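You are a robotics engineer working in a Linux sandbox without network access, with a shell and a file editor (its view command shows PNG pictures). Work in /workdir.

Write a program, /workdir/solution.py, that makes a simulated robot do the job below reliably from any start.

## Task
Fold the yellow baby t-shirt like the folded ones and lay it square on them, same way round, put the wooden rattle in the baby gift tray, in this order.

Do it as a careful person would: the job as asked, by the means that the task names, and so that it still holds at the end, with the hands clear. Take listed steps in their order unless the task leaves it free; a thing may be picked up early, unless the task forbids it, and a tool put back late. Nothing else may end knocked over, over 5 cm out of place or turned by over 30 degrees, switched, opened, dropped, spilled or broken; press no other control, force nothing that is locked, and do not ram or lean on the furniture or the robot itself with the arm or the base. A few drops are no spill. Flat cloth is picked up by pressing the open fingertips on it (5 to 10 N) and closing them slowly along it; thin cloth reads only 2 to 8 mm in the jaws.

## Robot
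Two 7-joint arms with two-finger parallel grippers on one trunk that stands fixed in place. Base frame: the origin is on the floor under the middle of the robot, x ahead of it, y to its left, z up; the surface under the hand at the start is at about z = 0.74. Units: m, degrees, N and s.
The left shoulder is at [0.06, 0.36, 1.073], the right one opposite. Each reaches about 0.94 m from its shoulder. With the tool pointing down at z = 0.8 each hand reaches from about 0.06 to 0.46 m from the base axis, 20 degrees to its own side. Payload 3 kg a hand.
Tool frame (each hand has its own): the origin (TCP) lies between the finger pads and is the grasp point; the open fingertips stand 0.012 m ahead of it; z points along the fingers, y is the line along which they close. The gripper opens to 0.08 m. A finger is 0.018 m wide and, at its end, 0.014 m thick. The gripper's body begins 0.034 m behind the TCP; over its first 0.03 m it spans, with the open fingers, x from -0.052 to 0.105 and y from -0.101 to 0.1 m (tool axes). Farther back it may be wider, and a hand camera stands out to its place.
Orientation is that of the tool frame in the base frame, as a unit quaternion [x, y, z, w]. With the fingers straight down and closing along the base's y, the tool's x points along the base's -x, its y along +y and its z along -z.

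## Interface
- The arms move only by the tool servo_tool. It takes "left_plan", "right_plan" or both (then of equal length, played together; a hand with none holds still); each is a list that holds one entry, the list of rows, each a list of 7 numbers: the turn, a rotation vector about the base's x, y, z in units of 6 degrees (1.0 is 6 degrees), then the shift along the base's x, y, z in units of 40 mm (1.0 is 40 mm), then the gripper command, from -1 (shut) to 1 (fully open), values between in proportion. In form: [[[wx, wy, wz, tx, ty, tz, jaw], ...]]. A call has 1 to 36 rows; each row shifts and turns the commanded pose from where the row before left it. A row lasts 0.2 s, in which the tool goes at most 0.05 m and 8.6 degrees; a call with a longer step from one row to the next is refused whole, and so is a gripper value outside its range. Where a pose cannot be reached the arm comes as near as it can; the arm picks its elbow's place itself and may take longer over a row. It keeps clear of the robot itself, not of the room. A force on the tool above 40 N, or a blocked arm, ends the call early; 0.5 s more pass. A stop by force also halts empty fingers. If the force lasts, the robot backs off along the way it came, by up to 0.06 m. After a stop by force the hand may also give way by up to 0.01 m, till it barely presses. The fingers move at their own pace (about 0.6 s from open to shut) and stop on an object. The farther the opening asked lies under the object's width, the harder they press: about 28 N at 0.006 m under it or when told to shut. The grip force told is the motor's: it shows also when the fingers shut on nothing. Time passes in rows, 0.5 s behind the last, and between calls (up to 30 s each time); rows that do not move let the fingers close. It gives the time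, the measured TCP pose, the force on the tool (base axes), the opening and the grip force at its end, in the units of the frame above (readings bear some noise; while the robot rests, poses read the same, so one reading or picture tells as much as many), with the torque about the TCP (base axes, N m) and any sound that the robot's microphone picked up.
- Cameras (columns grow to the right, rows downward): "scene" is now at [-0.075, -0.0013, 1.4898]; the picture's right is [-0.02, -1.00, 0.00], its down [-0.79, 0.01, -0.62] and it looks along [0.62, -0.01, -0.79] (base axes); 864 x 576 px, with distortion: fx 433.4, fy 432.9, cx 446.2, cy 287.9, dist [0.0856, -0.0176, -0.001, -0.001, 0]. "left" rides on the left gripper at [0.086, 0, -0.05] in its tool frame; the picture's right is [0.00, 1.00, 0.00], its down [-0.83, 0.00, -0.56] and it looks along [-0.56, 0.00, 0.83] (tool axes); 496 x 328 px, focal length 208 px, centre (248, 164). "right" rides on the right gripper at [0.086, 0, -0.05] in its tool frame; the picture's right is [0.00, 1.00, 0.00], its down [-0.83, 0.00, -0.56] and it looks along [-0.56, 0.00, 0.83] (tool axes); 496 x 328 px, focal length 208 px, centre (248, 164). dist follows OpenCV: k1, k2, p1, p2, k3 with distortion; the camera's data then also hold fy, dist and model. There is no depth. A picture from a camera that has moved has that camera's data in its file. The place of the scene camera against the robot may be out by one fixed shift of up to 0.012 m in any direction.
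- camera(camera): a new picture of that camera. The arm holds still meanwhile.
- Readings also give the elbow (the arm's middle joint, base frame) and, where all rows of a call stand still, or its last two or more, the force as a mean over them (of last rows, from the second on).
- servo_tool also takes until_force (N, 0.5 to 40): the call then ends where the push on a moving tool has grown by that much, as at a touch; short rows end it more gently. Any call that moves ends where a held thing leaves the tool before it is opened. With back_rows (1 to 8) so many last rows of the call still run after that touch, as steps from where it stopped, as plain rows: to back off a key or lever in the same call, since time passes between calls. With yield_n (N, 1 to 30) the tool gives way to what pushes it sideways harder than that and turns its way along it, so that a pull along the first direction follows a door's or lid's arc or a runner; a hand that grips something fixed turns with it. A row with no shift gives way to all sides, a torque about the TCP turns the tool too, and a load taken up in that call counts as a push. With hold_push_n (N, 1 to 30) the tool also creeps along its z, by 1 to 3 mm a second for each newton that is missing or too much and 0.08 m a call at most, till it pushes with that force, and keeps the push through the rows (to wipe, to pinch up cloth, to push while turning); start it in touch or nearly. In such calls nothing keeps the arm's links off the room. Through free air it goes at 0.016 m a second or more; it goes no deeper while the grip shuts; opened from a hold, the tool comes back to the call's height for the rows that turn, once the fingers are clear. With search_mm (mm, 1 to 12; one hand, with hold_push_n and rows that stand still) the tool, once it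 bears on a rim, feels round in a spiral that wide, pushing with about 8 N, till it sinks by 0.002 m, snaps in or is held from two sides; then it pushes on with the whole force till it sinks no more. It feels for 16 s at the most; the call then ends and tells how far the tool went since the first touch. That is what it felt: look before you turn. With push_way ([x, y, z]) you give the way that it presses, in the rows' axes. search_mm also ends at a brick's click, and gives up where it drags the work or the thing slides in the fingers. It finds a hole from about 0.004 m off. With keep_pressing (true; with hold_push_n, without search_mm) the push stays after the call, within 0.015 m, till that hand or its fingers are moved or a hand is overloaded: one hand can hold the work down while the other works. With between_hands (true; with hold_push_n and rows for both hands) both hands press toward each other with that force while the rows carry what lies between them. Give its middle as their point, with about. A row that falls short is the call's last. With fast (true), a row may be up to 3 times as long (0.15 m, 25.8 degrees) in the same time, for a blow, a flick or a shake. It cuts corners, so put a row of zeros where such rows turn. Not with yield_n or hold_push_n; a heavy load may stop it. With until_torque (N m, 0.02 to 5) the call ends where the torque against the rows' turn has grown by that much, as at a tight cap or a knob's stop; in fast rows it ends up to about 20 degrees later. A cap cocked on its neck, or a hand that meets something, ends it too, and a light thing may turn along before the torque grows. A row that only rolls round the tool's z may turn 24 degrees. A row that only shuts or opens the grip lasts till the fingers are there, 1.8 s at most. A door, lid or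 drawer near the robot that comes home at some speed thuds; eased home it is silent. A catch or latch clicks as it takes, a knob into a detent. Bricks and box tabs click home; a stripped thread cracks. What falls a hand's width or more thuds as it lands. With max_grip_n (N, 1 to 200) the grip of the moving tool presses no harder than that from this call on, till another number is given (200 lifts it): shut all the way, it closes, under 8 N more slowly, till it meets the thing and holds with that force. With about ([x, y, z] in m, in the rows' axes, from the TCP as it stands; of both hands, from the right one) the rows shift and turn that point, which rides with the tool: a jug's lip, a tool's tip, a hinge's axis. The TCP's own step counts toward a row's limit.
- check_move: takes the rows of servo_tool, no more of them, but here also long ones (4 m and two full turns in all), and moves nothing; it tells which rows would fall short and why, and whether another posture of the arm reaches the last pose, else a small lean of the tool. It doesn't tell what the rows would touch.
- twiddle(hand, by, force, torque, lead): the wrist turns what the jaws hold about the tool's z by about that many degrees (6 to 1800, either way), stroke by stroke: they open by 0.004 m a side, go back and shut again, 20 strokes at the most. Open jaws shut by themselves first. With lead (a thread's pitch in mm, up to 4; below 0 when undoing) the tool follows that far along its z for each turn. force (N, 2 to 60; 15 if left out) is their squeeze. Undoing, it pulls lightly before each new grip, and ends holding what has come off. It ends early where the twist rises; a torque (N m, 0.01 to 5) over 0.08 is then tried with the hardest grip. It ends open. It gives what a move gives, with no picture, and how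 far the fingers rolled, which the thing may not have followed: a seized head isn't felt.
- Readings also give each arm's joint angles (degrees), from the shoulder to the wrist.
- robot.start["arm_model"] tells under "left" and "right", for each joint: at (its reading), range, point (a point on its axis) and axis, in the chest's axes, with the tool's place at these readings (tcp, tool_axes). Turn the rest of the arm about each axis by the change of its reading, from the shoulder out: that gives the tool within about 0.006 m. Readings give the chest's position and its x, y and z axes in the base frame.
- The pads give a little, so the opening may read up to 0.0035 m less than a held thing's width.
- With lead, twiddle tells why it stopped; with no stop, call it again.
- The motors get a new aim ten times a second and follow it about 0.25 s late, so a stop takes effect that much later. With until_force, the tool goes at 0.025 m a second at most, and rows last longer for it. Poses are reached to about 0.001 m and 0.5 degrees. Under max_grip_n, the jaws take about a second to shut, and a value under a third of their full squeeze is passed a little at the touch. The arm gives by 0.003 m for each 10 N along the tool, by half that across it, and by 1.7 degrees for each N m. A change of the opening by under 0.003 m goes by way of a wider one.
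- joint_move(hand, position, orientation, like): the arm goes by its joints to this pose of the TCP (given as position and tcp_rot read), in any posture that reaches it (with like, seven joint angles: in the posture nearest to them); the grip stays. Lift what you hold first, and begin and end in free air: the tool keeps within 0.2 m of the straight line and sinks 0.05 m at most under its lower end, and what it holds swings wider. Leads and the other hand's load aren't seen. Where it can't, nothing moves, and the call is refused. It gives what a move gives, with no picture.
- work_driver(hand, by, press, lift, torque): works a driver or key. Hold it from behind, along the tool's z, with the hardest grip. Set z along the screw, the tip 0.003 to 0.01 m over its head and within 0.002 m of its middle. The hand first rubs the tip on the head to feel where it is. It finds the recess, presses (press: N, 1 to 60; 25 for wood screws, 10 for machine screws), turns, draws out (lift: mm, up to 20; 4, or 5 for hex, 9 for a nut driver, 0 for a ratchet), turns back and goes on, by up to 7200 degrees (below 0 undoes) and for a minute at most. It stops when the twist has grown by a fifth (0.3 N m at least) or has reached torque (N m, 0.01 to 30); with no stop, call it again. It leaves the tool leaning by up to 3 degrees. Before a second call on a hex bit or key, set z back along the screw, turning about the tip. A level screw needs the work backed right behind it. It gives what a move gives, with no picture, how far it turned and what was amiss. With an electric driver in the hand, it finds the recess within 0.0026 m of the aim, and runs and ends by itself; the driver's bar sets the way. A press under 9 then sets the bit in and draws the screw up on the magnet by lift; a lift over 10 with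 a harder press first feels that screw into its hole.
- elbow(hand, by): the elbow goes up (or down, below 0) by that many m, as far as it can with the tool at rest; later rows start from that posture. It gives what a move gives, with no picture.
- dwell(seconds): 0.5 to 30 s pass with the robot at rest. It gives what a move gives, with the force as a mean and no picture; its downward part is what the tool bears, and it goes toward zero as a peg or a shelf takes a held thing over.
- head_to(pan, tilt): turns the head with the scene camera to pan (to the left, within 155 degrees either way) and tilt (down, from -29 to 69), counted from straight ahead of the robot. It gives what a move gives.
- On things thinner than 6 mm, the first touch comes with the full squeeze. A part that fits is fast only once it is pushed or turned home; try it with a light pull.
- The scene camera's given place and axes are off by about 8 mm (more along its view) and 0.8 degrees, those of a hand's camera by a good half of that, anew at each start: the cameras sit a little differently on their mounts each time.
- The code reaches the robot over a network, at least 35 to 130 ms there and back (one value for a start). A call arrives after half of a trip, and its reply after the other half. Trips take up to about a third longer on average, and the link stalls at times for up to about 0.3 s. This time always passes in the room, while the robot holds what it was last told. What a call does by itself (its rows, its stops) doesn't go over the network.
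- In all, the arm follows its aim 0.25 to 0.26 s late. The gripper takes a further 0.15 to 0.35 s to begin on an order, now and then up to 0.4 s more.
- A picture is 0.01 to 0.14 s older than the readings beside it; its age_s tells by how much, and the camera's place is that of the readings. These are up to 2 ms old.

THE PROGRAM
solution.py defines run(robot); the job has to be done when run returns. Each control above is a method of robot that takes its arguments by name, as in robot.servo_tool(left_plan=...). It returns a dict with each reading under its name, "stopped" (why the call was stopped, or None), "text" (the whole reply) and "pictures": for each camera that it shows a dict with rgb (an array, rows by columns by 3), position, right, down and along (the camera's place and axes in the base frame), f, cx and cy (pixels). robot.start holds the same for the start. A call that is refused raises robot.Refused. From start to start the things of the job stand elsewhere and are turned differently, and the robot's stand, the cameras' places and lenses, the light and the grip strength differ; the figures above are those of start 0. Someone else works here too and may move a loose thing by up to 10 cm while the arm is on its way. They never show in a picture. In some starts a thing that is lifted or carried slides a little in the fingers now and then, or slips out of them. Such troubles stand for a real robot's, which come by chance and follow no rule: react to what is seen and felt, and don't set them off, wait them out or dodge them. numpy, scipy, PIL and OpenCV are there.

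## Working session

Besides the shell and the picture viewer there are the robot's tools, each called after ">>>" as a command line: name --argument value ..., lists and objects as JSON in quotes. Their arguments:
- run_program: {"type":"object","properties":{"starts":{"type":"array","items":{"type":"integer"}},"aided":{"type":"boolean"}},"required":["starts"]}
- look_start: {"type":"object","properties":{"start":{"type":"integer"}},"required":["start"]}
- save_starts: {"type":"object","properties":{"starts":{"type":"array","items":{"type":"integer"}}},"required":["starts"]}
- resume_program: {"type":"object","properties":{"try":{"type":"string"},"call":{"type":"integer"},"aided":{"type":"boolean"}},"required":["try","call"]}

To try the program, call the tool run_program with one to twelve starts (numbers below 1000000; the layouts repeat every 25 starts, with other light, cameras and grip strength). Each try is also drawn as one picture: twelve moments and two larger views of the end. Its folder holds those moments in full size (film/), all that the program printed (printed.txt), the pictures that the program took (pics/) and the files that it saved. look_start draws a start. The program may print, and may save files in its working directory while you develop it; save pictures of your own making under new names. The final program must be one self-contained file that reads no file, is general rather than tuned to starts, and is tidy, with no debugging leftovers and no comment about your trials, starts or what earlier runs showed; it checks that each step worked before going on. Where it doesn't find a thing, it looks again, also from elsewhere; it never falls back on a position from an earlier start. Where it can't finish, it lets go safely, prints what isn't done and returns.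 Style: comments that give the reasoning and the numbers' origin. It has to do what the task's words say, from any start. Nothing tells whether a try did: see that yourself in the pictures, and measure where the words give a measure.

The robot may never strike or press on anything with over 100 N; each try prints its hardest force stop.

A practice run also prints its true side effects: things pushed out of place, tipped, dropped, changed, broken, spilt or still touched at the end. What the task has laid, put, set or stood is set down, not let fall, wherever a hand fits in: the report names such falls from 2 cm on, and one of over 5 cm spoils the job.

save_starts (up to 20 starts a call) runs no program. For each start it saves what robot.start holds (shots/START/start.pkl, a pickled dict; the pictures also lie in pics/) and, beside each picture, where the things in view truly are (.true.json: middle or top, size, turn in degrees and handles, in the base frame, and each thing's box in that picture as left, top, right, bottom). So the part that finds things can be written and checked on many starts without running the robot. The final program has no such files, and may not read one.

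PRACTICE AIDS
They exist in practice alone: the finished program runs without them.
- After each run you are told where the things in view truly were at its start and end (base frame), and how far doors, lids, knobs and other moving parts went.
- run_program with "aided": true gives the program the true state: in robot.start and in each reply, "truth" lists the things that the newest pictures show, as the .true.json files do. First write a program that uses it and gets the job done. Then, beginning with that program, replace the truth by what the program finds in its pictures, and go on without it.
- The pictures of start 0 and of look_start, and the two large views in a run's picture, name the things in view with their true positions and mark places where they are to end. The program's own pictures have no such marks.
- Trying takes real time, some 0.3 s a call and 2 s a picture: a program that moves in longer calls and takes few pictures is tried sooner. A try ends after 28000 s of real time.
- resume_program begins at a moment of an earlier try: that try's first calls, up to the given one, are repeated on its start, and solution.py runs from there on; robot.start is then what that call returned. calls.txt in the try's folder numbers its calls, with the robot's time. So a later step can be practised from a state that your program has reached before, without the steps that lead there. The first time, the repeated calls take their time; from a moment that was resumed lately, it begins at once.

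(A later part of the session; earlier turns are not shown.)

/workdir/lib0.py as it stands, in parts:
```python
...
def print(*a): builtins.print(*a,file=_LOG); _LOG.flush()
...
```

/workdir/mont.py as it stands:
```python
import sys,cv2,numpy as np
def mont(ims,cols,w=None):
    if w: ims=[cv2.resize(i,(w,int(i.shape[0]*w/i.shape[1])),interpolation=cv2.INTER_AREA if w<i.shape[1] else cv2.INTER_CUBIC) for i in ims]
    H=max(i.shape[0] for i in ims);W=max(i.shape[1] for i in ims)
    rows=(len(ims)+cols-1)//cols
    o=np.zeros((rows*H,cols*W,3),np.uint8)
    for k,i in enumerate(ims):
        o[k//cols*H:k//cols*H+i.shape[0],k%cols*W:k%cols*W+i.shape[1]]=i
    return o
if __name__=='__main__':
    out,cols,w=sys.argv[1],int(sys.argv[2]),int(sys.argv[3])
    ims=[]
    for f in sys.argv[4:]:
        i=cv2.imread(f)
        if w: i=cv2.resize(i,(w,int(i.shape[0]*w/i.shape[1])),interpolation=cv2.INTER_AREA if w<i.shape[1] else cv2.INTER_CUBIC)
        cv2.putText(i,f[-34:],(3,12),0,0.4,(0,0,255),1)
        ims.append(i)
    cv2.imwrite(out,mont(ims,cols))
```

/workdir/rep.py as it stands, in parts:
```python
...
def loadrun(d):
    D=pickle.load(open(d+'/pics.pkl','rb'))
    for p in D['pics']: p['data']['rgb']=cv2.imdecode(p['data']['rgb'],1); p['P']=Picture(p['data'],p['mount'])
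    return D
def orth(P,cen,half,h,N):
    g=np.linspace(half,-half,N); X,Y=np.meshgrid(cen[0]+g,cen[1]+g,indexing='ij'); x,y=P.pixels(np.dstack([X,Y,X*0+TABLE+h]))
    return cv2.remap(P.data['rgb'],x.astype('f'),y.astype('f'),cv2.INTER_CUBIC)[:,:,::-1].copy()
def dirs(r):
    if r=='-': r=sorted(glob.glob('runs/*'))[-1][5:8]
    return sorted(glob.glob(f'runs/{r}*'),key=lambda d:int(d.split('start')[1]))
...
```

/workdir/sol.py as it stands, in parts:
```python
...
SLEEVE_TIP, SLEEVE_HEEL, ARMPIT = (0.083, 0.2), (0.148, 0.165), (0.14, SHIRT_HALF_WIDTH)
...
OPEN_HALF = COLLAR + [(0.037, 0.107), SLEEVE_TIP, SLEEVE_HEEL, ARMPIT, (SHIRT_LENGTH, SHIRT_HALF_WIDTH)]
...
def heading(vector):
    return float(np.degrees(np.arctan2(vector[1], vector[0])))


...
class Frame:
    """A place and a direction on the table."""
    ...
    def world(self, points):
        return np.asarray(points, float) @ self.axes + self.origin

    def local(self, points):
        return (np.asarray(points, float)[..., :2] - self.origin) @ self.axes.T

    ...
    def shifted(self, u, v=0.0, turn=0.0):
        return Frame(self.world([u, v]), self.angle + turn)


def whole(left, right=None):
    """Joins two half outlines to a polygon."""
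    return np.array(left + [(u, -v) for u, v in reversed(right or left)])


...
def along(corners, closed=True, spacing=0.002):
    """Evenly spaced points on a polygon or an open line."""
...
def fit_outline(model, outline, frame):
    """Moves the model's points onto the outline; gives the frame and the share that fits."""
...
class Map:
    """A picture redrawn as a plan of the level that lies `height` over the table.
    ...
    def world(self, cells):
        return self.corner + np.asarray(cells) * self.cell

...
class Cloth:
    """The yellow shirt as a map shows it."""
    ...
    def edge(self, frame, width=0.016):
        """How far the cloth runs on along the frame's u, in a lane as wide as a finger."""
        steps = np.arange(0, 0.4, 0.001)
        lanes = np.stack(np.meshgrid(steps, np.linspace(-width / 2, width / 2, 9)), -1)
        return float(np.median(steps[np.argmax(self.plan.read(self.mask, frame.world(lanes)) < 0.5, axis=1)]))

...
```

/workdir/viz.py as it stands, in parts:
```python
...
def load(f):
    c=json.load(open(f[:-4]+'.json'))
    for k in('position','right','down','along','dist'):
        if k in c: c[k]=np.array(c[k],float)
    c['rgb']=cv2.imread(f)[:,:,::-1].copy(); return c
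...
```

```bash
cd /workdir; cat src/z_dev.py mk.sh ed.py lg.sh rep.py res.py; ls -d */ | head -50
```

```text
# ======== development wrapper
import pickle, time, traceback, functools
np.set_printoptions(precision=3, suppress=True, linewidth=200)
_LOG = open('log.txt', 'w'); _PICS = []; _STK = []
def log(*a): print(*a, file=_LOG); _LOG.flush()
Frame.__repr__ = lambda s: 'F(%.3f,%.3f,%.1f)' % (*s.origin, s.angle)
_call = Arms.call; _N = [0]
def call(s, control, **k):
    r = _call(s, control, **k); _N[0] += 1
    for l in r['text'].split('\n'):
        if not l.startswith(('left_', 'right_', 'time', 'chest', 'head pan', 'taken', 'left joints', 'right joints', 'stops so far', 'stopped in')) and 'as was asked' not in l: log('  TXT', _N[0], l[:300])
    if control == 'camera':
        _PICS.append(dict(n=_N[0], cam=k['camera'], tag='/'.join(_STK), data=r['pictures'][k['camera']], truth=r.get('truth'), mount=_J[0].mounts[k['camera']]))
        for t in r.get('truth') or []:
            if 'own_corners' in t and k['camera'] != 'scene' and _J[0].bench and not {'spread', 'see_stack', 'rattle'} & set(_STK):
                f = _J[0].stack if t['centre'][2] > 0.78 else _J[0].bench
                log('  true', _N[0], *['(%d,%d,%d)' % (*np.round(1000 * f.local(p)), round(1000 * (p[2] - TABLE))) for p in t['own_corners'] + [t['neck']]], 'top', round(t['top_z'] - TABLE, 3), t['lies_open'])
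    elif 'left_position' in r:
        log('   .', _N[0], 't', r['time'], '/'.join(_STK[-2:]), *[f"| {h[0]} {np.array(r[h+'_position'])} F{r[h+'_wrist_force']} w{r[h+'_grip_width']} g{r[h+'_grasp_force']} q{np.round(r[h+'_joint angles']).astype(int).tolist()}" for h in HANDS if h + '_plan' in k])
    return r
Arms.call = call; _J = []
_init = Job.__init__
def init(s, robot): _init(s, robot); _J.append(s)
Job.__init__ = init
_tinit = Trouble.__init__
def tinit(s, *a): Exception.__init__(s, *a); log('TROUBLE', _N[0], '/'.join(_STK), *a)
Trouble.__init__ = tinit
def traced(name, f):
    def g(s, *a, **k):
        _STK.append(name)
        if name not in ('pinch', 'see_shirt', 'lies_open', 'see_stack'): log('>', _N[0], name, *[x for x in a if isinstance(x, (Frame, str))])
        try:
            r = f(s, *a, **k)
            if name == 'survey': log('  bench', s.bench, 'stack', s.stack, 'tray', s.tray)
            if name == 'short_sleeves': log('  open', r, getattr(s, 'cover', ''))
            return r
        finally:
            _STK.pop()
            if name == 'pinch': log('  pinched', _N[0], *[(h[0], s.arms.position(h).round(4).tolist()[2], s.arms.width(h), s.arms.reading[h + '_grasp_force']) for h in a[0]])
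    return g
for _n in 'survey pinch spread turn_over short_sleeves brush_out see_shirt see_stack fold_side fold_up carry rattle'.split():
    if hasattr(Job, _n): setattr(Job, _n, traced(_n, getattr(Job, _n)))
_run = run
def run(robot):
    t0 = time.time()
    try: _run(robot)
    except Exception: log(*traceback.format_exc().strip().split('\n')[-4:])
    finally:
        log('END', _N[0], 'real', round(time.time() - t0))
        for p in _PICS: p['data'] = dict(p['data'], rgb=cv2.imencode('.png', np.asarray(p['data']['rgb']))[1])
        pickle.dump(dict(pics=_PICS, job={k: (v.origin, v.angle) if isinstance(v, Frame) else v for k, v in vars(_J[0]).items() if k in ('mounts', 'stack', 'tray', 'bench')}), open('pics.pkl', 'wb'))

_POS = {0: [0.5839, 0.2941, 1.0589, 0.5642, -0.2495, 0.9918], 1: [0.5522, 0.3072, 1.0206, 0.4974, -0.185, 1.0432], 2: [0.4542, 0.4466, 1.0268, 0.6174, -0.0373, 1.0915], 3: [0.6252, 0.1977, 1.0019, 0.4644, -0.2481, 1.0612], 4: [0.5452, 0.2665, 0.9951, 0.5938, -0.2263, 1.0321], 5: [0.642, 0.2162, 1.0693, 0.539, -0.3383, 1.0701], 6: [0.4783, 0.2045, 1.0335, 0.5759, -0.2809, 1.0718], 7: [0.6768, 0.1352, 1.0234, 0.5362, -0.3189, 1.093], 8: [0.5947, 0.3636, 1.0995, 0.6197, -0.1673, 1.0293], 9: [0.521, 0.2241, 1.0041, 0.4395, -0.2712, 1.01], 10: [0.6185, 0.2141, 1.0745, 0.5384, -0.2311, 1.078], 11: [0.6274, 0.2452, 0.9924, 0.5558, -0.3664, 1.0692], 12: [0.4707, 0.2654, 1.0227, 0.6238, -0.2906, 1.0101], 13: [0.557, 0.2825, 1.0813, 0.5416, -0.1903, 1.089], 14: [0.59, 0.1693, 1.0405, 0.5239, -0.2635, 1.0433]}
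def which_start(robot):
    p = np.append(robot.start['left_position'], robot.start['right_position'])
    return min(_POS, key=lambda n: np.abs(p - _POS[n]).sum())
cd /workdir; cat src/a_head.py src/b_see.py src/c_move.py src/d_job.py > sol.py; cat sol.py "$@" > solution.py; python3 -c "import ast;ast.parse(open('solution.py').read())"
def rep(f,*pairs):
    f='src/'+{'a':'a_head','b':'b_see','c':'c_move','d':'d_job','z':'z_dev'}[f]+'.py'; s=open(f).read()
    for a,b in zip(pairs[::2],pairs[1::2]):
        if isinstance(a,tuple):
            assert s.count(a[0])==1,(a[0],s.count(a[0])); i=s.index(a[0]); j=s.index(a[1],i+1) if a[1] else len(s); s=s[:i]+b+s[j:]
        else:
            assert s.count(a)==1,(a,s.count(a)); s=s.replace(a,b)
    open(f,'w').write(s)
cd /workdir; date; r=${1:-$(ls runs | tail -1 | cut -c1-3)}; for d in $(ls -dv runs/${r}*); do echo "== $d: $(cat $d/printed.txt | head -5)"; grep -v '^   \.' $d/log.txt | grep -Ev "${EX:-survey|spread|^ +[~^]|File|self\.|^> }" | cut -c1-${CUT:-220}; done
import sys,glob,pickle,re
from sol import *
from mont import mont
def loadrun(d):
    D=pickle.load(open(d+'/pics.pkl','rb'))
    for p in D['pics']: p['data']['rgb']=cv2.imdecode(p['data']['rgb'],1); p['P']=Picture(p['data'],p['mount'])
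    return D
def orth(P,cen,half,h,N):
    g=np.linspace(half,-half,N); X,Y=np.meshgrid(cen[0]+g,cen[1]+g,indexing='ij'); x,y=P.pixels(np.dstack([X,Y,X*0+TABLE+h]))
    return cv2.remap(P.data['rgb'],x.astype('f'),y.astype('f'),cv2.INTER_CUBIC)[:,:,::-1].copy()
def dirs(r):
    if r=='-': r=sorted(glob.glob('runs/*'))[-1][5:8]
    return sorted(glob.glob(f'runs/{r}*'),key=lambda d:int(d.split('start')[1]))
if __name__=='__main__':
    import os; os.system("rm -f v/c.jpg")
    rows=[];N=int(sys.argv[2]) if len(sys.argv)>2 else 220
    pat=sys.argv[3] if len(sys.argv)>3 else None
    for d in dirs(sys.argv[1]):
        if len(sys.argv)>4 and d.split('start')[1] not in sys.argv[4].split(','): continue
        D=loadrun(d); ims=[]
        for p in D['pics']:
            P=p['P']
            if pat:
                if not re.search(pat,p['tag']+':'+p['cam']): continue
            elif p['cam']=='scene' or re.search('survey|spread|see_stack|pinch|rattle',p['tag']) or p['n']==22 or P.position[2]<1.05: continue
            if p['cam']=='scene': im=orth(P,Frame(*D['job']['bench']).world([0.17,0]),0.26,0.005,N)
            elif p['cam']=='left' and P.position[2]>1.05:
                st=Frame(*D['job']['stack']); c=st.world([-0.04,0]); im=orth(P,c,0.2,0.055,N)
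                q=(c+0.2-st.world(box(-0.089,0.089,-0.0815,0.0815)))/0.4*(N-1)
                for a in q: cv2.circle(im,(int(a[1]+.5),int(a[0]+.5)),2,(0,0,255),-1)
            else: im=orth(P,P.position[:2]*0.5+0.5*P.hits(np.array([[0,0,1.]]),TABLE)[0]-[0.035,0],0.22,0.008,N)
            im=np.clip(im*(110/np.median(im[...,1])),0,255).astype(np.uint8)
            cv2.putText(im,'%s #%d %s'%(d.split('start')[1],p['n'],p['tag'][-14:]),(2,12),0,0.4,(255,255,255),1); ims.append(im)
        C=1980//N
        if ims: rows.append(mont(ims,C))
    cv2.imwrite('v/c.jpg',np.vstack(rows))
# usage: res.py runs,csv exp.py  -> solution.py that resumes at any camera call of those runs
import sys,os
from rep import *
S=[]
for r in sys.argv[1].split(','):
  for d in dirs(r):
    D=pickle.load(open(d+'/pics.pkl','rb')); j=D['job']
    st=dict(start=int(d.split('start')[1]),mounts={k:v.tolist() for k,v in j['mounts'].items()},**{k:(j[k][0].tolist(),j[k][1]) for k in ('stack','tray','bench')})
    st['keys']=[(p['n'],np.round(np.append(p['data']['position'],p['data']['along']),5).tolist()) for p in D['pics']]
    S.append(st)
open('_res.py','w').write('\n_STATES=%r\n'%S+'''
def _run(robot):
    job = Job(robot); cam, data = list(robot.start['pictures'].items())[0]; m = np.append(data['position'], data['along'])
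    _, n, k = min((np.abs(m - key).sum(), n, k) for k, st in enumerate(_STATES) for n, key in st['keys']); st = _STATES[k]; _N[0] = n
    job.mounts = {k: np.array(v) for k, v in st['mounts'].items()}
    for k in ('stack', 'tray', 'bench'): setattr(job, k, Frame(*st[k]))
    for h in HANDS: job.arms.opening[h] = SHUT if job.arms.width(h) < 0.012 else job.arms.width(h) if job.arms.width(h) < 0.07 else OPEN
    exp(job, Picture(data, job.mounts[cam]), st['start'])
''')
os.system('bash mk.sh src/z_dev.py _res.py '+sys.argv[2])
pics/
runs/
shots/
src/
start0/
v/
```

```bash
cd /workdir; bash lg.sh 030 | head -120; python3 rep.py 030 240; ls runs | tail -12; ls runs/030_start0
```

```text
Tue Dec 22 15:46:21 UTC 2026
== runs/030_start0: 
  bench F(0.355,-0.180,1.5) stack F(0.535,0.195,-1.7) tray F(0.481,0.197,-0.7)
  true 22 (59,-33,2) (111,-27,21) (210,-63,3) (115,132,1) (214,-12,8) top 0.062 0.26
  pinched 31 ('l', 0.7553, 0.0051, 3.8) ('r', 0.756, 0.0044, 8.7)
  true 38 (73,112,2) (102,-139,10) (289,-188,1) (315,203,1) (244,12,2) top 0.03 0.71
  pinched 43 ('l', 0.7549, 0.003, 6.6) ('r', 0.7544, 0.0021, 11.5)
  true 50 (331,123,11) (332,-132,7) (67,-194,12) (50,139,15) (9,-1,5) top 0.025 0.92
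  open [1] [0.0, 0.9650735294117647]
  true 58 (341,122,10) (327,-134,8) (63,-185,11) (103,219,8) (12,21,7) top 0.02 0.96
  open [] [1.0, 1.0]
  pinched 62 ('r', 0.7543, 0.0027, 9.0)
  true 66 (341,122,10) (332,-72,6) (74,45,15) (98,216,8) (10,17,4) top 0.025 0.76
  pinched 70 ('r', 0.7546, 0.0019, 9.2)
  true 74 (342,51,5) (333,-73,9) (82,37,12) (70,-8,19) (11,25,4) top 0.025 0.59
  pinched 79 ('l', 0.758, 0.0028, 9.7) ('r', 0.7568, 0.0046, 7.4)
  true 89 (25,68,27) (-4,-43,20) (69,38,9) (54,-2,11) (-3,29,5) top 0.044 0.3
  pinched 94 ('l', 0.7609, 0.008, 6.1) ('r', 0.7599, 0.0055, 9.2)
  true 101 (40,89,23) (7,-68,48) (53,2,47) (52,22,46) (102,-9,34) top 0.084 0.39
END 101 real 669
== runs/030_start2: 
  bench F(0.360,-0.080,0.0) stack F(0.535,0.296,6.9) tray F(0.483,0.290,7.9)
  true 22 (29,14,2) (80,27,21) (184,9,3) (58,185,1) (179,60,8) top 0.062 0.26
  pinched 31 ('l', 0.7553, 0.004, 10.5) ('r', 0.7559, 0.004, 7.9)
  true 38 (80,113,2) (83,-146,5) (292,-213,1) (319,175,2) (237,-9,2) top 0.029 0.71
  pinched 43 ('l', 0.7548, 0.0018, 15.3) ('r', 0.7544, 0.0021, 11.8)
  true 50 (336,120,12) (332,-132,8) (72,-165,1) (66,191,7) (-2,-8,3) top 0.034 0.95
  open [-1] [0.9987600743955363, 0.2181372549019608]
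  true 55 (304,116,12) (361,-129,8) (127,-223,1) (30,128,8) (7,-90,2) top 0.031 0.97
  open [1] [0.382123575284943, 1.0]
  pinched 60 ('l', 0.7551, 0.0026, 13.0) ('r', 0.7545, 0.0037, 5.8)
  true 67 (66,135,6) (59,-119,10) (345,-144,17) (326,197,9) (395,-3,2) top 0.025 0.94
  open [1] [0.24022346368715083, 1.0]
  true 72 (66,135,6) (58,-119,10) (316,-209,8) (326,197,9) (394,-5,2) top 0.018 0.98
  pinched 77 ('l', 0.7554, 0.0035, 7.0) ('r', 0.7546, 0.0019, 12.7)
  true 84 (345,128,12) (331,-118,4) (61,-181,7) (61,123,20) (24,10,6) top 0.032 0.91
  open [1] [0.0, 1.0]
  true 92 (362,125,11) (319,-119,5) (50,-161,6) (125,234,12) (13,52,2) top 0.019 1.0
  open [] [1.0, 1.0]
  pinched 96 ('r', 0.7545, 0.002, 5.9)
  true 100 (362,125,11) (327,-69,15) (76,52,14) (125,234,12) (13,51,2) top 0.026 0.8
  pinched 104 ('r', 0.7546, 0.0022, 7.1)
  true 108 (356,60,5) (323,-71,13) (79,23,17) (82,-13,19) (15,62,2) top 0.028 0.61
  pinched 113 ('l', 0.758, 0.0021, 6.8) ('r', 0.756, 0.0032, 7.5)
  true 123 (42,104,24) (13,-15,15) (75,23,13) (79,-12,12) (11,61,2) top 0.042 0.32
  pinched 128 ('l', 0.7596, 0.0045, 8.3) ('r', 0.7587, 0.0039, 8.5)
  true 135 (23,122,17) (11,-81,40) (48,-44,50) (74,50,47) (99,-4,29) top 0.08 0.4
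END 135 real 873
== runs/030_start5: Not done: the fingers have not caught the cloth
  bench F(0.343,-0.300,10.5) stack F(0.521,0.120,19.2) tray F(0.470,0.103,20.2)
  true 22 (114,121,2) (169,114,20) (256,53,3) (214,266,15) (271,99,9) top 0.063 0.26
  pinched 31 ('l', 0.7553, 0.0042, 5.8) ('r', 0.7557, 0.0042, 6.3)
  true 38 (115,140,2) (96,-116,10) (290,-202,1) (286,190,7) (217,-7,2) top 0.021 0.67
  pinched 43 ('l', 0.7551, 0.0027, 11.0) ('r', 0.7544, 0.0021, 13.4)
  true 50 (340,126,12) (332,-132,9) (70,-133,1) (57,145,16) (2,5,2) top 0.025 0.91
  open [1, -1] [0.0, 0.5255384615384615]
  true 58 (309,122,12) (362,-130,8) (113,-199,1) (45,136,5) (14,-81,2) top 0.025 0.96
  open [1] [0.14039408866995073, 0.991494532199271]
  pinched 63 ('l', 0.7551, 0.0034, 8.5) ('r', 0.7546, 0.0021, 9.1)
  true 70 (62,128,6) (72,-125,8) (360,-135,13) (320,205,8) (392,2,2) top 0.019 0.93
  open [1] [0.2532031726662599, 1.0]
  true 75 (63,129,7) (72,-125,8) (322,-201,12) (320,205,8) (395,1,2) top 0.017 0.97
  pinched 80 ('l', 0.7556, 0.0029, 11.1) ('r', 0.7543, 0.0033, 8.3)
  true 87 (338,125,10) (338,-127,7) (75,-190,10) (60,140,17) (7,-1,5) top 0.025 0.94
  open [1] [0.0012099213551119178, 0.9962709757613425]
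  true 92 (370,118,10) (310,-126,7) (45,-135,4) (124,226,17) (22,80,6) top 0.027 0.97
  open [-1] [1.0, 0.5424354243542435]
  pinched 97 ('l', 0.7567, 0.0022, 10.2) ('r', 0.7545, 0.0042, 6.6)
  true 104 (87,131,2) (61,-122,11) (346,-154,17) (338,144,4) (392,-34,2) top 0.033 0.91
  open [1, -1] [0.046625766871165646, 0.29047907822922986]
  true 112 (54,132,2) (92,-120,11) (354,-165,12) (295,210,1) (403,45,2) top 0.029 0.98
  pinched 117 ('l', 0.755, 0.0027, 9.5) ('r', 0.7552, 0.0024, 8.3)
  true 124 (338,114,6) (331,-130,7) (61,-189,8) (65,171,15) (9,7,7) top 0.025 0.95
  open [1] [0.37906137184115524, 1.0]
  true 129 (338,114,7) (331,-130,7) (61,-189,7) (89,211,5) (9,8,8) top 0.023 0.98
  open [] [1.0, 1.0]
TROUBLE 133 fold_side/pinch the fingers have not caught the cloth
  pinched 133 ('r', 0.7548, 0.0, 0.0)
END 136 real 843
== runs/030_start7: 
  bench F(0.347,-0.359,18.0) stack F(0.505,0.045,2.1) tray F(0.451,0.044,3.1)
  true 22 (10,35,2) (63,34,21) (158,-12,3) (85,191,1) (167,39,8) top 0.062 0.27
  pinched 31 ('l', 0.7552, 0.0042, 7.9) ('r', 0.7559, 0.0039, 8.0)
  true 38 (73,122,2) (96,-134,10) (286,-189,1) (314,205,6) (233,11,2) top 0.026 0.72
  pinched 43 ('l', 0.755, 0.0026, 7.5) ('r', 0.7542, 0.0021, 7.2)
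  true 50 (327,122,14) (334,-132,8) (69,-196,12) (49,133,16) (11,-6,3) top 0.026 0.91
  open [1] [0.0, 0.9440559440559441]
  true 55 (327,122,14) (334,-132,8) (69,-196,12) (85,198,9) (10,-5,3) top 0.026 0.95
  open [] [1.0, 0.9890710382513661]
  pinched 59 ('r', 0.7547, 0.0035, 6.8)
  true 63 (327,122,14) (337,-66,9) (64,11,17) (82,195,8) (13,-8,3) top 0.027 0.75
  pinched 67 ('r', 0.7547, 0.0018, 9.5)
  true 71 (326,29,7) (335,-70,15) (70,-1,13) (65,-24,27) (13,-7,3) top 0.03 0.58
  pinched 76 ('l', 0.7586, 0.0018, 15.8) ('r', 0.7564, 0.0061, 5.6)
  true 86 (41,41,12) (14,-54,20) (64,0,11) (61,-26,16) (0,-14,3) top 0.037 0.32
  pinched 91 ('l', 0.7601, 0.0126, 4.2) ('r', 0.7591, 0.0072, 6.7)
  true 97 (41,86,47) (31,-76,47) (46,-12,49) (64,19,46) (100,-24,27) top 0.075 0.38
END 97 real 664
== runs/030_start8: Not done: the fingers have not caught the cloth
  bench F(0.350,-0.190,1.5) stack F(0.491,0.197,-14.6) tray F(0.439,0.212,-13.6)
  true 22 (81,76,2) (134,77,21) (230,33,3) (152,235,1) (237,83,8) top 0.062 0.27
  pinched 31 ('l', 0.7557, 0.0043, 7.8) ('r', 0.756, 0.0037, 8.6)
  true 38 (79,118,2) (83,-139,11) (297,-207,1) (319,181,2) (240,-5,2) top 0.028 0.73
TROUBLE 43 turn_over/pinch the fingers have not caught the cloth
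  pinched 43 ('l', 0.7547, 0.004, 13.5) ('r', 0.7547, 0.0, 1.9)
END 47 real 232
== runs/030_start11: Not done: the fingers have not caught the cloth
  bench F(0.347,-0.339,15.0) stack F(0.527,0.051,-3.1) tray F(0.473,0.055,-2.1)
  true 22 (120,47,2) (173,47,21) (269,4,3) (190,205,1) (276,55,8) top 0.062 0.27
  pinched 31 ('l', 0.7555, 0.0038, 17.2) ('r', 0.7561, 0.0044, 9.1)
  true 38 (74,122,2) (99,-132,10) (296,-186,1) (316,207,6) (241,13,2) top 0.028 0.72
TROUBLE 43 turn_over/pinch the fingers have not caught the cloth
  pinched 43 ('l', 0.7551, 0.0021, 9.4) ('r', 0.7547, 0.0, 7.3)
END 47 real 239
029_start0
029_start11
029_start2
029_start5
029_start7
029_start8
030_start0
030_start11
030_start2
030_start5
030_start7
030_start8
calls.txt
film
film.png
log.txt
pics
pics.pkl
printed.txt
solution.py
```

View /workdir/v/c.jpg

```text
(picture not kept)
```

View /workdir/start0/pics/000_scene.png

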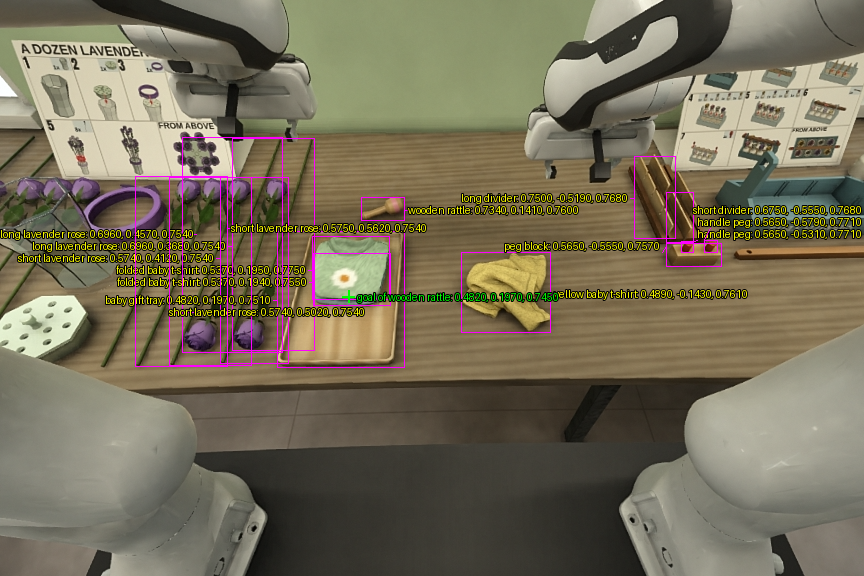

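```bash
cd /workdir; python3 - <<'E'
import json,glob
f=glob.glob('shots/0/pics/*scene*.true.json')[0]
for t in json.load(open(f)):
    if 'shirt' in str(t.get('name','')) or 'tray' in str(t.get('name','')) or 'rattle' in str(t.get('name','')): print(t)
E
ls runs/030_start0/film; tail -30 runs/030_start0/log.txt | cut -c1-330
```

```text
00_0s.png
01_16s.png
02_22s.png
03_41s.png
04_63s.png
05_78s.png
06_94s.png
07_113s.png
08_142s.png
09_168s.png
10_188s.png
11_225s.png
  true 74 (342,51,5) (333,-73,9) (82,37,12) (70,-8,19) (11,25,4) top 0.025 0.59
> 74 fold_up F(0.353,-0.160,-5.6)
   . 75 t 154.1 fold_up/pinch | l [0.67  0.022 0.922] F[-0.1, 0.1, -0.3] w0.0317 g0.0 q[54, 38, -33, 94, 44, 55, -95] | r [ 0.657 -0.377  0.925] F[0.4, 0.1, 0.4] w0.0318 g0.0 q[-4, 19, 1, 117, 9, 45, -94]
   . 76 t 156.2 fold_up/pinch | l [ 0.698 -0.099  0.864] F[-0.3, -1.1, -1.0] w0.0317 g0.0 q[51, 58, -28, 67, 46, 58, -84] | r [ 0.686 -0.26   0.864] F[0.0, 0.2, -0.2] w0.0318 g0.1 q[4, 30, 4, 110, 7, 40, -82]
   . 77 t 157.6 fold_up/pinch | l [ 0.7   -0.101  0.776] F[0.3, -0.1, 0.7] w0.0317 g0.1 q[45, 66, -18, 62, 41, 51, -83] | r [ 0.686 -0.256  0.775] F[0.3, 0.6, 1.1] w0.0318 g0.1 q[4, 40, 5, 108, 7, 31, -83]
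   . 78 t 159.1 fold_up/pinch | l [ 0.698 -0.1    0.761] F[-0.1, 0.2, 0.6] w0.0317 g0.1 q[44, 67, -18, 62, 42, 50, -84] | r [ 0.686 -0.258  0.763] F[-0.8, -0.5, 1.7] w0.0318 g0.2 q[4, 42, 5, 107, 7, 29, -83]
   . 79 t 163.2 fold_up/pinch | l [ 0.698 -0.102  0.758] F[-0.4, -1.2, 8.8] w0.0028 g9.7 q[44, 68, -18, 61, 41, 50, -83] | r [ 0.686 -0.257  0.757] F[-1.2, -0.2, 6.9] w0.0046 g7.4 q[4, 43, 5, 107, 7, 29, -83]
  pinched 79 ('l', 0.758, 0.0028, 9.7) ('r', 0.7568, 0.0046, 7.4)
   . 80 t 168.1 fold_up | l [ 0.384 -0.091  0.767] F[0.5, 0.1, 0.6] w0.0025 g9.5 q[34, 34, 20, 131, 20, 4, -66] | r [ 0.369 -0.236  0.768] F[-0.4, -0.1, 0.5] w0.0035 g7.5 q[-8, 18, 33, 164, 37, -4, -98]
   . 82 t 171.0 fold_up | l [ 0.373 -0.081  0.899] F[0.2, -0.4, 0.3] w0.0196 g0.0 q[35, 12, 19, 137, 20, 21, -61] | r [ 0.356 -0.245  0.899] F[0.5, 0.5, -1.9] w0.0195 g0.0 q[-12, -25, 40, 170, 42, 34, -95]
> 82 carry F(0.353,-0.160,-5.6)
   . 83 t 175.5 carry/see_stack | l [0.446 0.503 1.038] F[0.3, -0.6, 0.8] w0.0798 g0.0 q[-24, -21, 4, 146, 2, 55, -22] | r [ 0.449 -0.499  1.042] F[0.0, -0.2, -0.1] w0.08 g0.1 q[-58, -26, 37, 145, 18, 58, -34]
   . 85 t 179.0 carry/see_stack | l [0.581 0.192 1.048] F[0.2, -0.5, -0.3] w0.0798 g0.1 q[-4, 24, 23, 89, 1, 101, 19]
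   . 87 t 181.8 carry | l [0.448 0.502 1.045] F[-0.1, 0.3, -0.3] w0.0798 g0.1 q[-26, -22, 5, 145, 2, 56, -22]
   . 88 t 184.5 carry | r [ 0.525 -0.17   1.053] F[-0.1, -1.2, 0.2] w0.08 g0.1 q[-37, 26, 64, 102, -7, 97, 32]
  true 89 (25,68,27) (-4,-43,20) (69,38,9) (54,-2,11) (-3,29,5) top 0.044 0.3
   . 90 t 188.4 carry/pinch | l [0.489 0.013 0.926] F[0.6, -0.1, 0.1] w0.0318 g0.0 q[16, 11, 21, 132, 25, 32, -83] | r [ 0.462 -0.366  0.927] F[0.1, -0.8, 0.2] w0.032 g0.0 q[-110, 41, 100, 152, -46, 47, -53]
   . 91 t 189.8 carry/pinch | l [ 0.517 -0.108  0.868] F[0.4, 0.0, 0.7] w0.0318 g0.0 q[27, 31, 17, 112, 14, 28, -68] | r [ 0.497 -0.248  0.868] F[-0.5, -0.2, 0.9] w0.032 g0.0 q[-71, 33, 76, 146, -47, 32, -39]
   . 92 t 191.2 carry/pinch | l [ 0.516 -0.107  0.781] F[0.1, -0.3, 0.3] w0.0318 g0.1 q[27, 42, 18, 110, 13, 19, -70] | r [ 0.492 -0.244  0.777] F[-0.4, -0.5, 0.0] w0.032 g0.1 q[-50, 39, 50, 142, -63, 23, -28]
   . 93 t 192.2 carry/pinch | l [ 0.517 -0.105  0.767] F[0.6, 0.0, 1.7] w0.0318 g0.0 q[27, 44, 18, 109, 13, 19, -71] | r [ 0.496 -0.249  0.767] F[0.3, -0.4, 0.7] w0.032 g0.0 q[-49, 40, 48, 140, -64, 22, -28]
   . 94 t 196.3 carry/pinch | l [ 0.517 -0.109  0.761] F[-1.9, 1.2, 8.3] w0.008 g6.1 q[27, 45, 18, 108, 13, 18, -71] | r [ 0.496 -0.247  0.76 ] F[-0.2, -1.1, 8.2] w0.0055 g9.2 q[-47, 42, 47, 140, -65, 22, -27]
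  pinched 94 ('l', 0.7609, 0.008, 6.1) ('r', 0.7599, 0.0055, 9.2)
   . 95 t 203.4 carry | l [0.626 0.263 1.005] F[0.7, -0.1, -1.5] w0.0035 g7.2 q[2, 8, 6, 119, 10, 53, -90] | r [0.626 0.121 1.005] F[-0.1, -0.6, -0.1] w0.0047 g6.8 q[-4, 47, 57, 86, -30, 54, -35]
   . 96 t 206.6 carry | l [0.472 0.268 0.814] F[0.7, 0.2, 0.2] w0.0035 g7.5 q[1, 12, 12, 151, 24, 16, -102] | r [0.463 0.125 0.814] F[0.5, 1.1, 0.1] w0.0047 g6.8 q[3, 46, 43, 116, -44, 20, -14]
   . 97 t 209.3 carry | l [0.459 0.269 0.898] F[0.0, -0.1, 0.2] w0.0297 g0.0 q[1, -5, 11, 155, 20, 30, -97] | r [0.455 0.126 0.9  ] F[0.4, 0.1, -0.9] w0.03 g0.0 q[-6, 38, 56, 120, -38, 28, -17]
   . 98 t 214.4  | r [ 0.45  -0.499  1.039] F[-0.6, 0.2, -0.4] w0.0798 g0.0 q[-139, 38, 124, 144, -35, 65, 8]
   . 99 t 220.1 
   . 100 t 224.4  | l [0.579 0.195 1.05 ] F[-0.5, 0.7, -0.6] w0.0803 g0.0 q[4, 23, 13, 90, 5, 101, 16]
  true 101 (40,89,23) (7,-68,48) (53,2,47) (52,22,46) (102,-9,34) top 0.084 0.39
END 101 real 669Traceback (most recent call last):
  File "<stdin>", line 4, in <module>
AttributeError: 'str' object has no attribute 'get'
```

View /workdir/runs/030_start7/film.png

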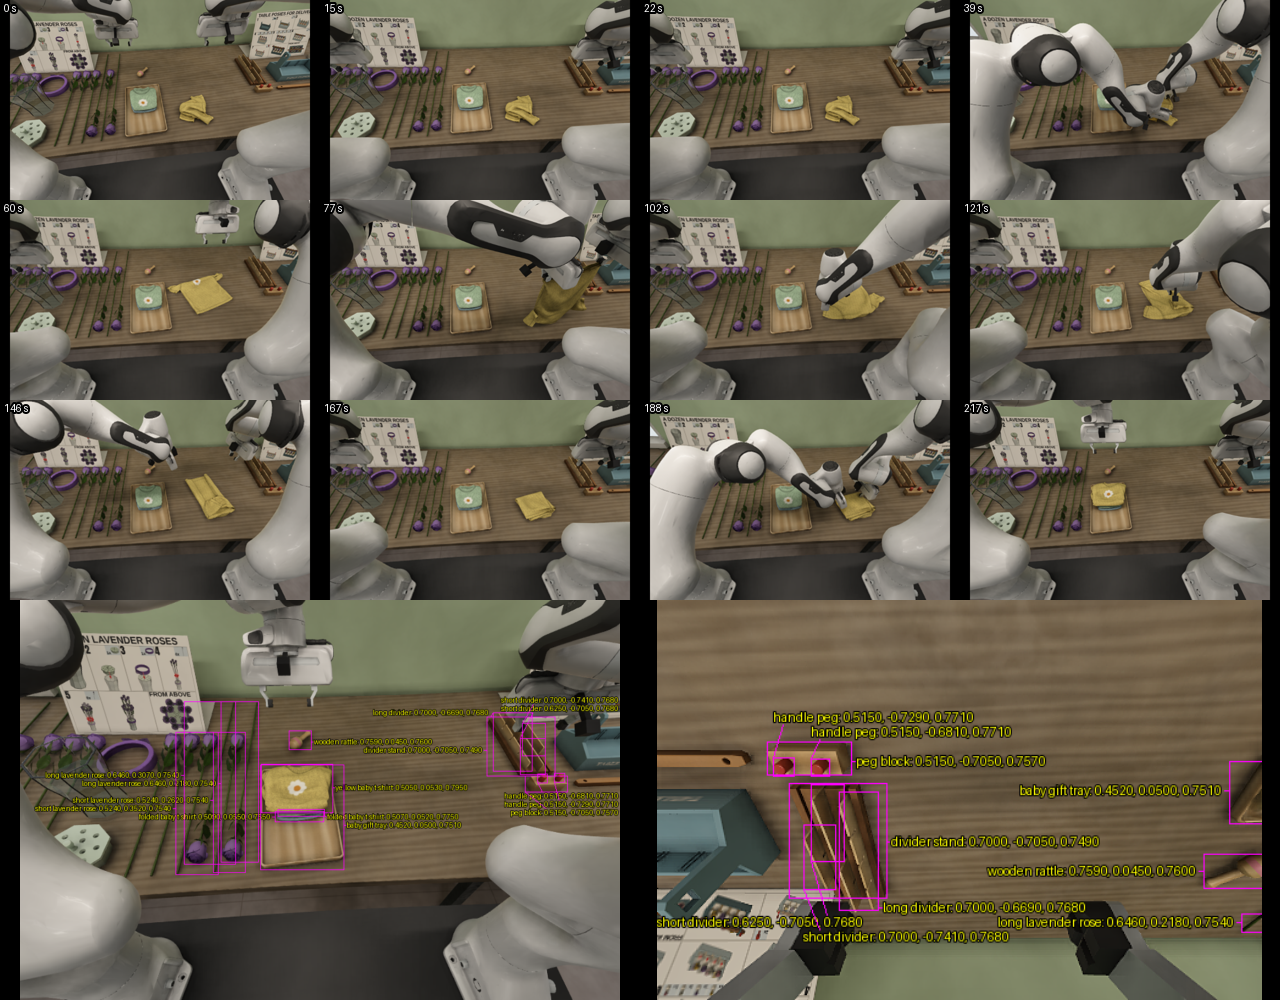

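```bash
cd /workdir; python3 - <<'E'
import json,glob
f=glob.glob('shots/0/pics/*scene*.true.json')[0]
J=json.load(open(f))
print(type(J), list(J)[:10])
for k,v in J.items():
    if isinstance(v,list):
        for t in v:
            s=str(t)
            if 'shirt' in s or 'gift' in s or 'rattle' in s: print(s)
    else: print(k,v)
from rep import *
D=loadrun('runs/030_start7')
for t in D['pics'][-1]['truth']:
    if 'yellow' in str(t): print(t)
p=[p for p in D['pics'] if 'see_stack' in p['tag'] and p['cam']=='left'][-1]
st=Frame(*D['job']['stack'])
a=orth(p['P'],st.world([-0.02,0]),0.15,0.042,500); b=orth(D['pics'][-1]['P'],st.world([-0.02,0]),0.15,0.06,500)
q=[p for p in D['pics'] if p['n']==86][0]
c=orth(q['P'],Frame(*D['job']['bench']).world([0.08,0]),0.15,0.015,500)
cv2.imwrite('v/c.jpg',np.hstack([a,b,c]))
E
```

```text
<class 'dict'> ['time_s', 'things']
time_s 0.0
{'name': 'yellow baby t-shirt', 'centre': [0.489, -0.143, 0.761], 'corners': [[0.578, -0.236, 0.744], [0.529, -0.071, 0.767], [0.455, -0.043, 0.75], [0.402, -0.218, 0.754]], 'top_z': 0.802, 'own_corners': [[0.415, -0.211, 0.742], [0.467, -0.204, 0.761], [0.567, -0.237, 0.743], [0.467, -0.045, 0.741]], 'lies_open': 0.26, 'neck': [0.569, -0.186, 0.748], 'box': [461, 252, 550, 332]}
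{'name': 'wooden rattle', 'centre': [0.734, 0.141, 0.76], 'size': [0.108, 0.04, 0.04], 'yaw': -70.0, 'tilt': 0, 'foot_top_z': [0.74, 0.78], 'box': [361, 197, 404, 220]}
{'name': 'folded baby t-shirt', 'centre': [0.537, 0.195, 0.775], 'size': [0.163, 0.178, 0.02], 'yaw': -90.0, 'tilt': 0, 'foot_top_z': [0.765, 0.785], 'box': [312, 236, 389, 299]}
{'name': 'folded baby t-shirt', 'centre': [0.537, 0.194, 0.755], 'size': [0.163, 0.178, 0.02], 'yaw': -91.0, 'tilt': 0, 'foot_top_z': [0.743, 0.767], 'box': [313, 253, 390, 305]}
{'name': 'baby gift tray', 'centre': [0.482, 0.197, 0.751], 'size': [0.215, 0.34, 0.022], 'yaw': -91.0, 'tilt': 0, 'foot_top_z': [0.74, 0.762], 'box': [277, 231, 404, 367]}
{'name': 'yellow baby t-shirt', 'centre': [0.505, 0.053, 0.795], 'corners': [[0.581, -0.052, 0.782], [0.592, 0.137, 0.778], [0.431, 0.137, 0.792], [0.428, -0.031, 0.81]], 'top_z': 0.815, 'own_corners': [[0.542, 0.14, 0.787], [0.541, -0.022, 0.787], [0.552, 0.043, 0.789], [0.569, 0.075, 0.786]], 'lies_open': 0.38, 'neck': [0.607, 0.034, 0.767]}
```

View /workdir/v/c.jpg

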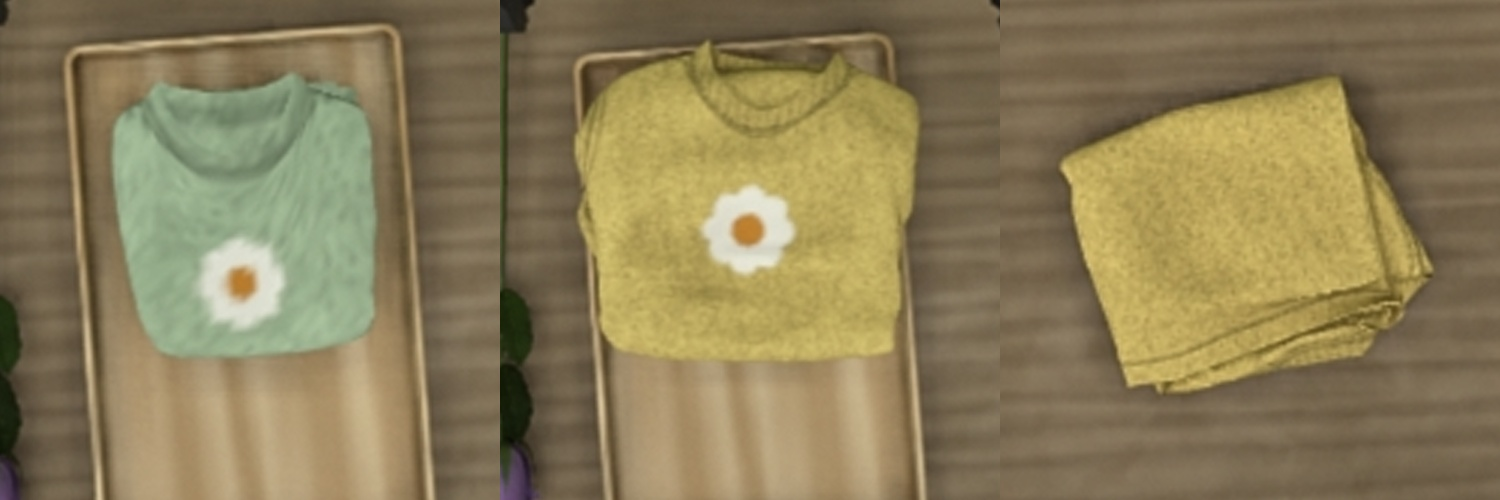

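```bash
cd /workdir; cat > t9.py <<'E'
from rep import *
ims=[]
for r in sys.argv[1].split(','):
  for d in dirs(r):
    D=loadrun(d)
    for p in D['pics']:
        if p['tag']!='see_shirt' or not p['truth']: continue
        t=[t for t in p['truth'] if 'own_corners' in t][0]
        if t['lies_open']<0.85: continue
        c=Cloth(Map(p['P'],0.008,t['centre'],0.3))
        hem=np.mean(t['own_corners'][:2],0)[:2]; neck=np.array(t['neck'][:2])
        f,sh=fit_outline(along(whole(OPEN_HALF)),c.outline,Frame(neck,heading(hem-neck)))
        out=[]
        for side in (1,-1):
            m=along(np.array([(0.037,0.107),SLEEVE_TIP,SLEEVE_HEEL,ARMPIT,(0.22,0.127)])*(1,side),closed=False)
            g,s=fit_outline(m,c.outline,f)
            loc=f.local(c.outline)*(1,side)
            flank=c.edge(f.shifted(0.19,0,90*side))
            pts=f.local(c.points)*(1,side)
            area=((pts[:,1]>flank+0.0)&(pts[:,0]<0.19)).sum()
            tip=[q for q in f.local(np.array(t['own_corners'][2:]))*(1,side) if q[1]>0]
            # distance of the farthest outline point from the flank point
            k=loc[(loc[:,0]<0.18)&(loc[:,1]>0.1)]
            out.append('share %.2f prot %.3f area %4d tip %s'%(s,loc[loc[:,0]<0.18,1].max()-flank,area,np.round(tip[0]*1000) if tip else None))
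        print(d[5:],p['n'],'%.2f'%sh,'|',' | '.join(out))
E
python3 t9.py 030,029
```

```text
030_start0 50 0.85 | share 0.77 prot 0.038 area 2252 tip [ 51. 136.] | share 1.00 prot 0.073 area 4802 tip [ 79. 195.]
030_start0 58 0.92 | share 1.00 prot 0.080 area 5446 tip [ 84. 203.] | share 0.99 prot 0.077 area 5098 tip [ 85. 203.]
030_start2 50 0.86 | share 1.00 prot 0.072 area 4932 tip [ 73. 194.] | share 0.81 prot 0.041 area 3057 tip [ 81. 162.]
030_start2 55 0.90 | share 1.00 prot 0.075 area 5244 tip [ 78. 199.] | share 0.85 prot 0.049 area 3585 tip [ 93. 165.]
030_start2 67 0.90 | share 0.81 prot 0.043 area 2996 tip [ 61. 145.] | share 0.99 prot 0.073 area 5162 tip [ 81. 196.]
030_start2 72 0.93 | share 1.00 prot 0.081 area 6038 tip [ 85. 206.] | share 0.99 prot 0.075 area 5432 tip [ 84. 200.]
030_start2 84 0.79 | share 0.52 prot 0.027 area 1771 tip [ 54. 109.] | share 0.97 prot 0.069 area 5258 tip [ 68. 195.]
030_start2 92 0.90 | share 0.99 prot 0.071 area 5793 tip [ 88. 197.] | share 1.00 prot 0.076 area 5842 tip [ 78. 205.]
030_start5 50 0.78 | share 0.75 prot 0.029 area 1799 tip [ 49. 132.] | share 0.79 prot 0.047 area 3797 tip [ 80. 145.]
030_start5 58 0.92 | share 1.00 prot 0.072 area 5298 tip [ 75. 193.] | share 0.70 prot 0.052 area 4283 tip [ 82. 149.]
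030_start5 70 0.87 | share 0.82 prot 0.048 area 3045 tip [ 53. 148.] | share 1.00 prot 0.072 area 5083 tip [ 74. 193.]
030_start5 75 0.92 | share 1.00 prot 0.086 area 6444 tip [ 90. 208.] | share 1.00 prot 0.074 area 5294 tip [ 79. 198.]
030_start5 87 0.84 | share 0.74 prot 0.036 area 2343 tip [ 54. 138.] | share 0.99 prot 0.069 area 4943 tip [ 77. 192.]
030_start5 92 0.86 | share 0.85 prot 0.056 area 3840 tip [ 69. 171.] | share 1.00 prot 0.075 area 5487 tip [ 80. 198.]
030_start5 104 0.70 | share 0.66 prot 0.034 area 2317 tip [ 52. 128.] | share 0.80 prot 0.045 area 3402 tip [ 88. 167.]
030_start5 112 0.88 | share 1.00 prot 0.075 area 5653 tip [ 80. 197.] | share 0.81 prot 0.056 area 4288 tip [101. 181.]
030_start5 124 0.89 | share 0.83 prot 0.048 area 3147 tip [ 61. 164.] | share 1.00 prot 0.072 area 5345 tip [ 72. 196.]
030_start5 129 0.92 | share 1.00 prot 0.076 area 5831 tip [ 78. 202.] | share 0.99 prot 0.074 area 5550 tip [ 73. 199.]
030_start7 50 0.83 | share 0.79 prot 0.039 area 2171 tip [ 49. 133.] | share 1.00 prot 0.072 area 4607 tip [ 77. 195.]
030_start7 55 0.94 | share 1.00 prot 0.077 area 5285 tip [ 82. 197.] | share 1.00 prot 0.073 area 4839 tip [ 79. 197.]
```

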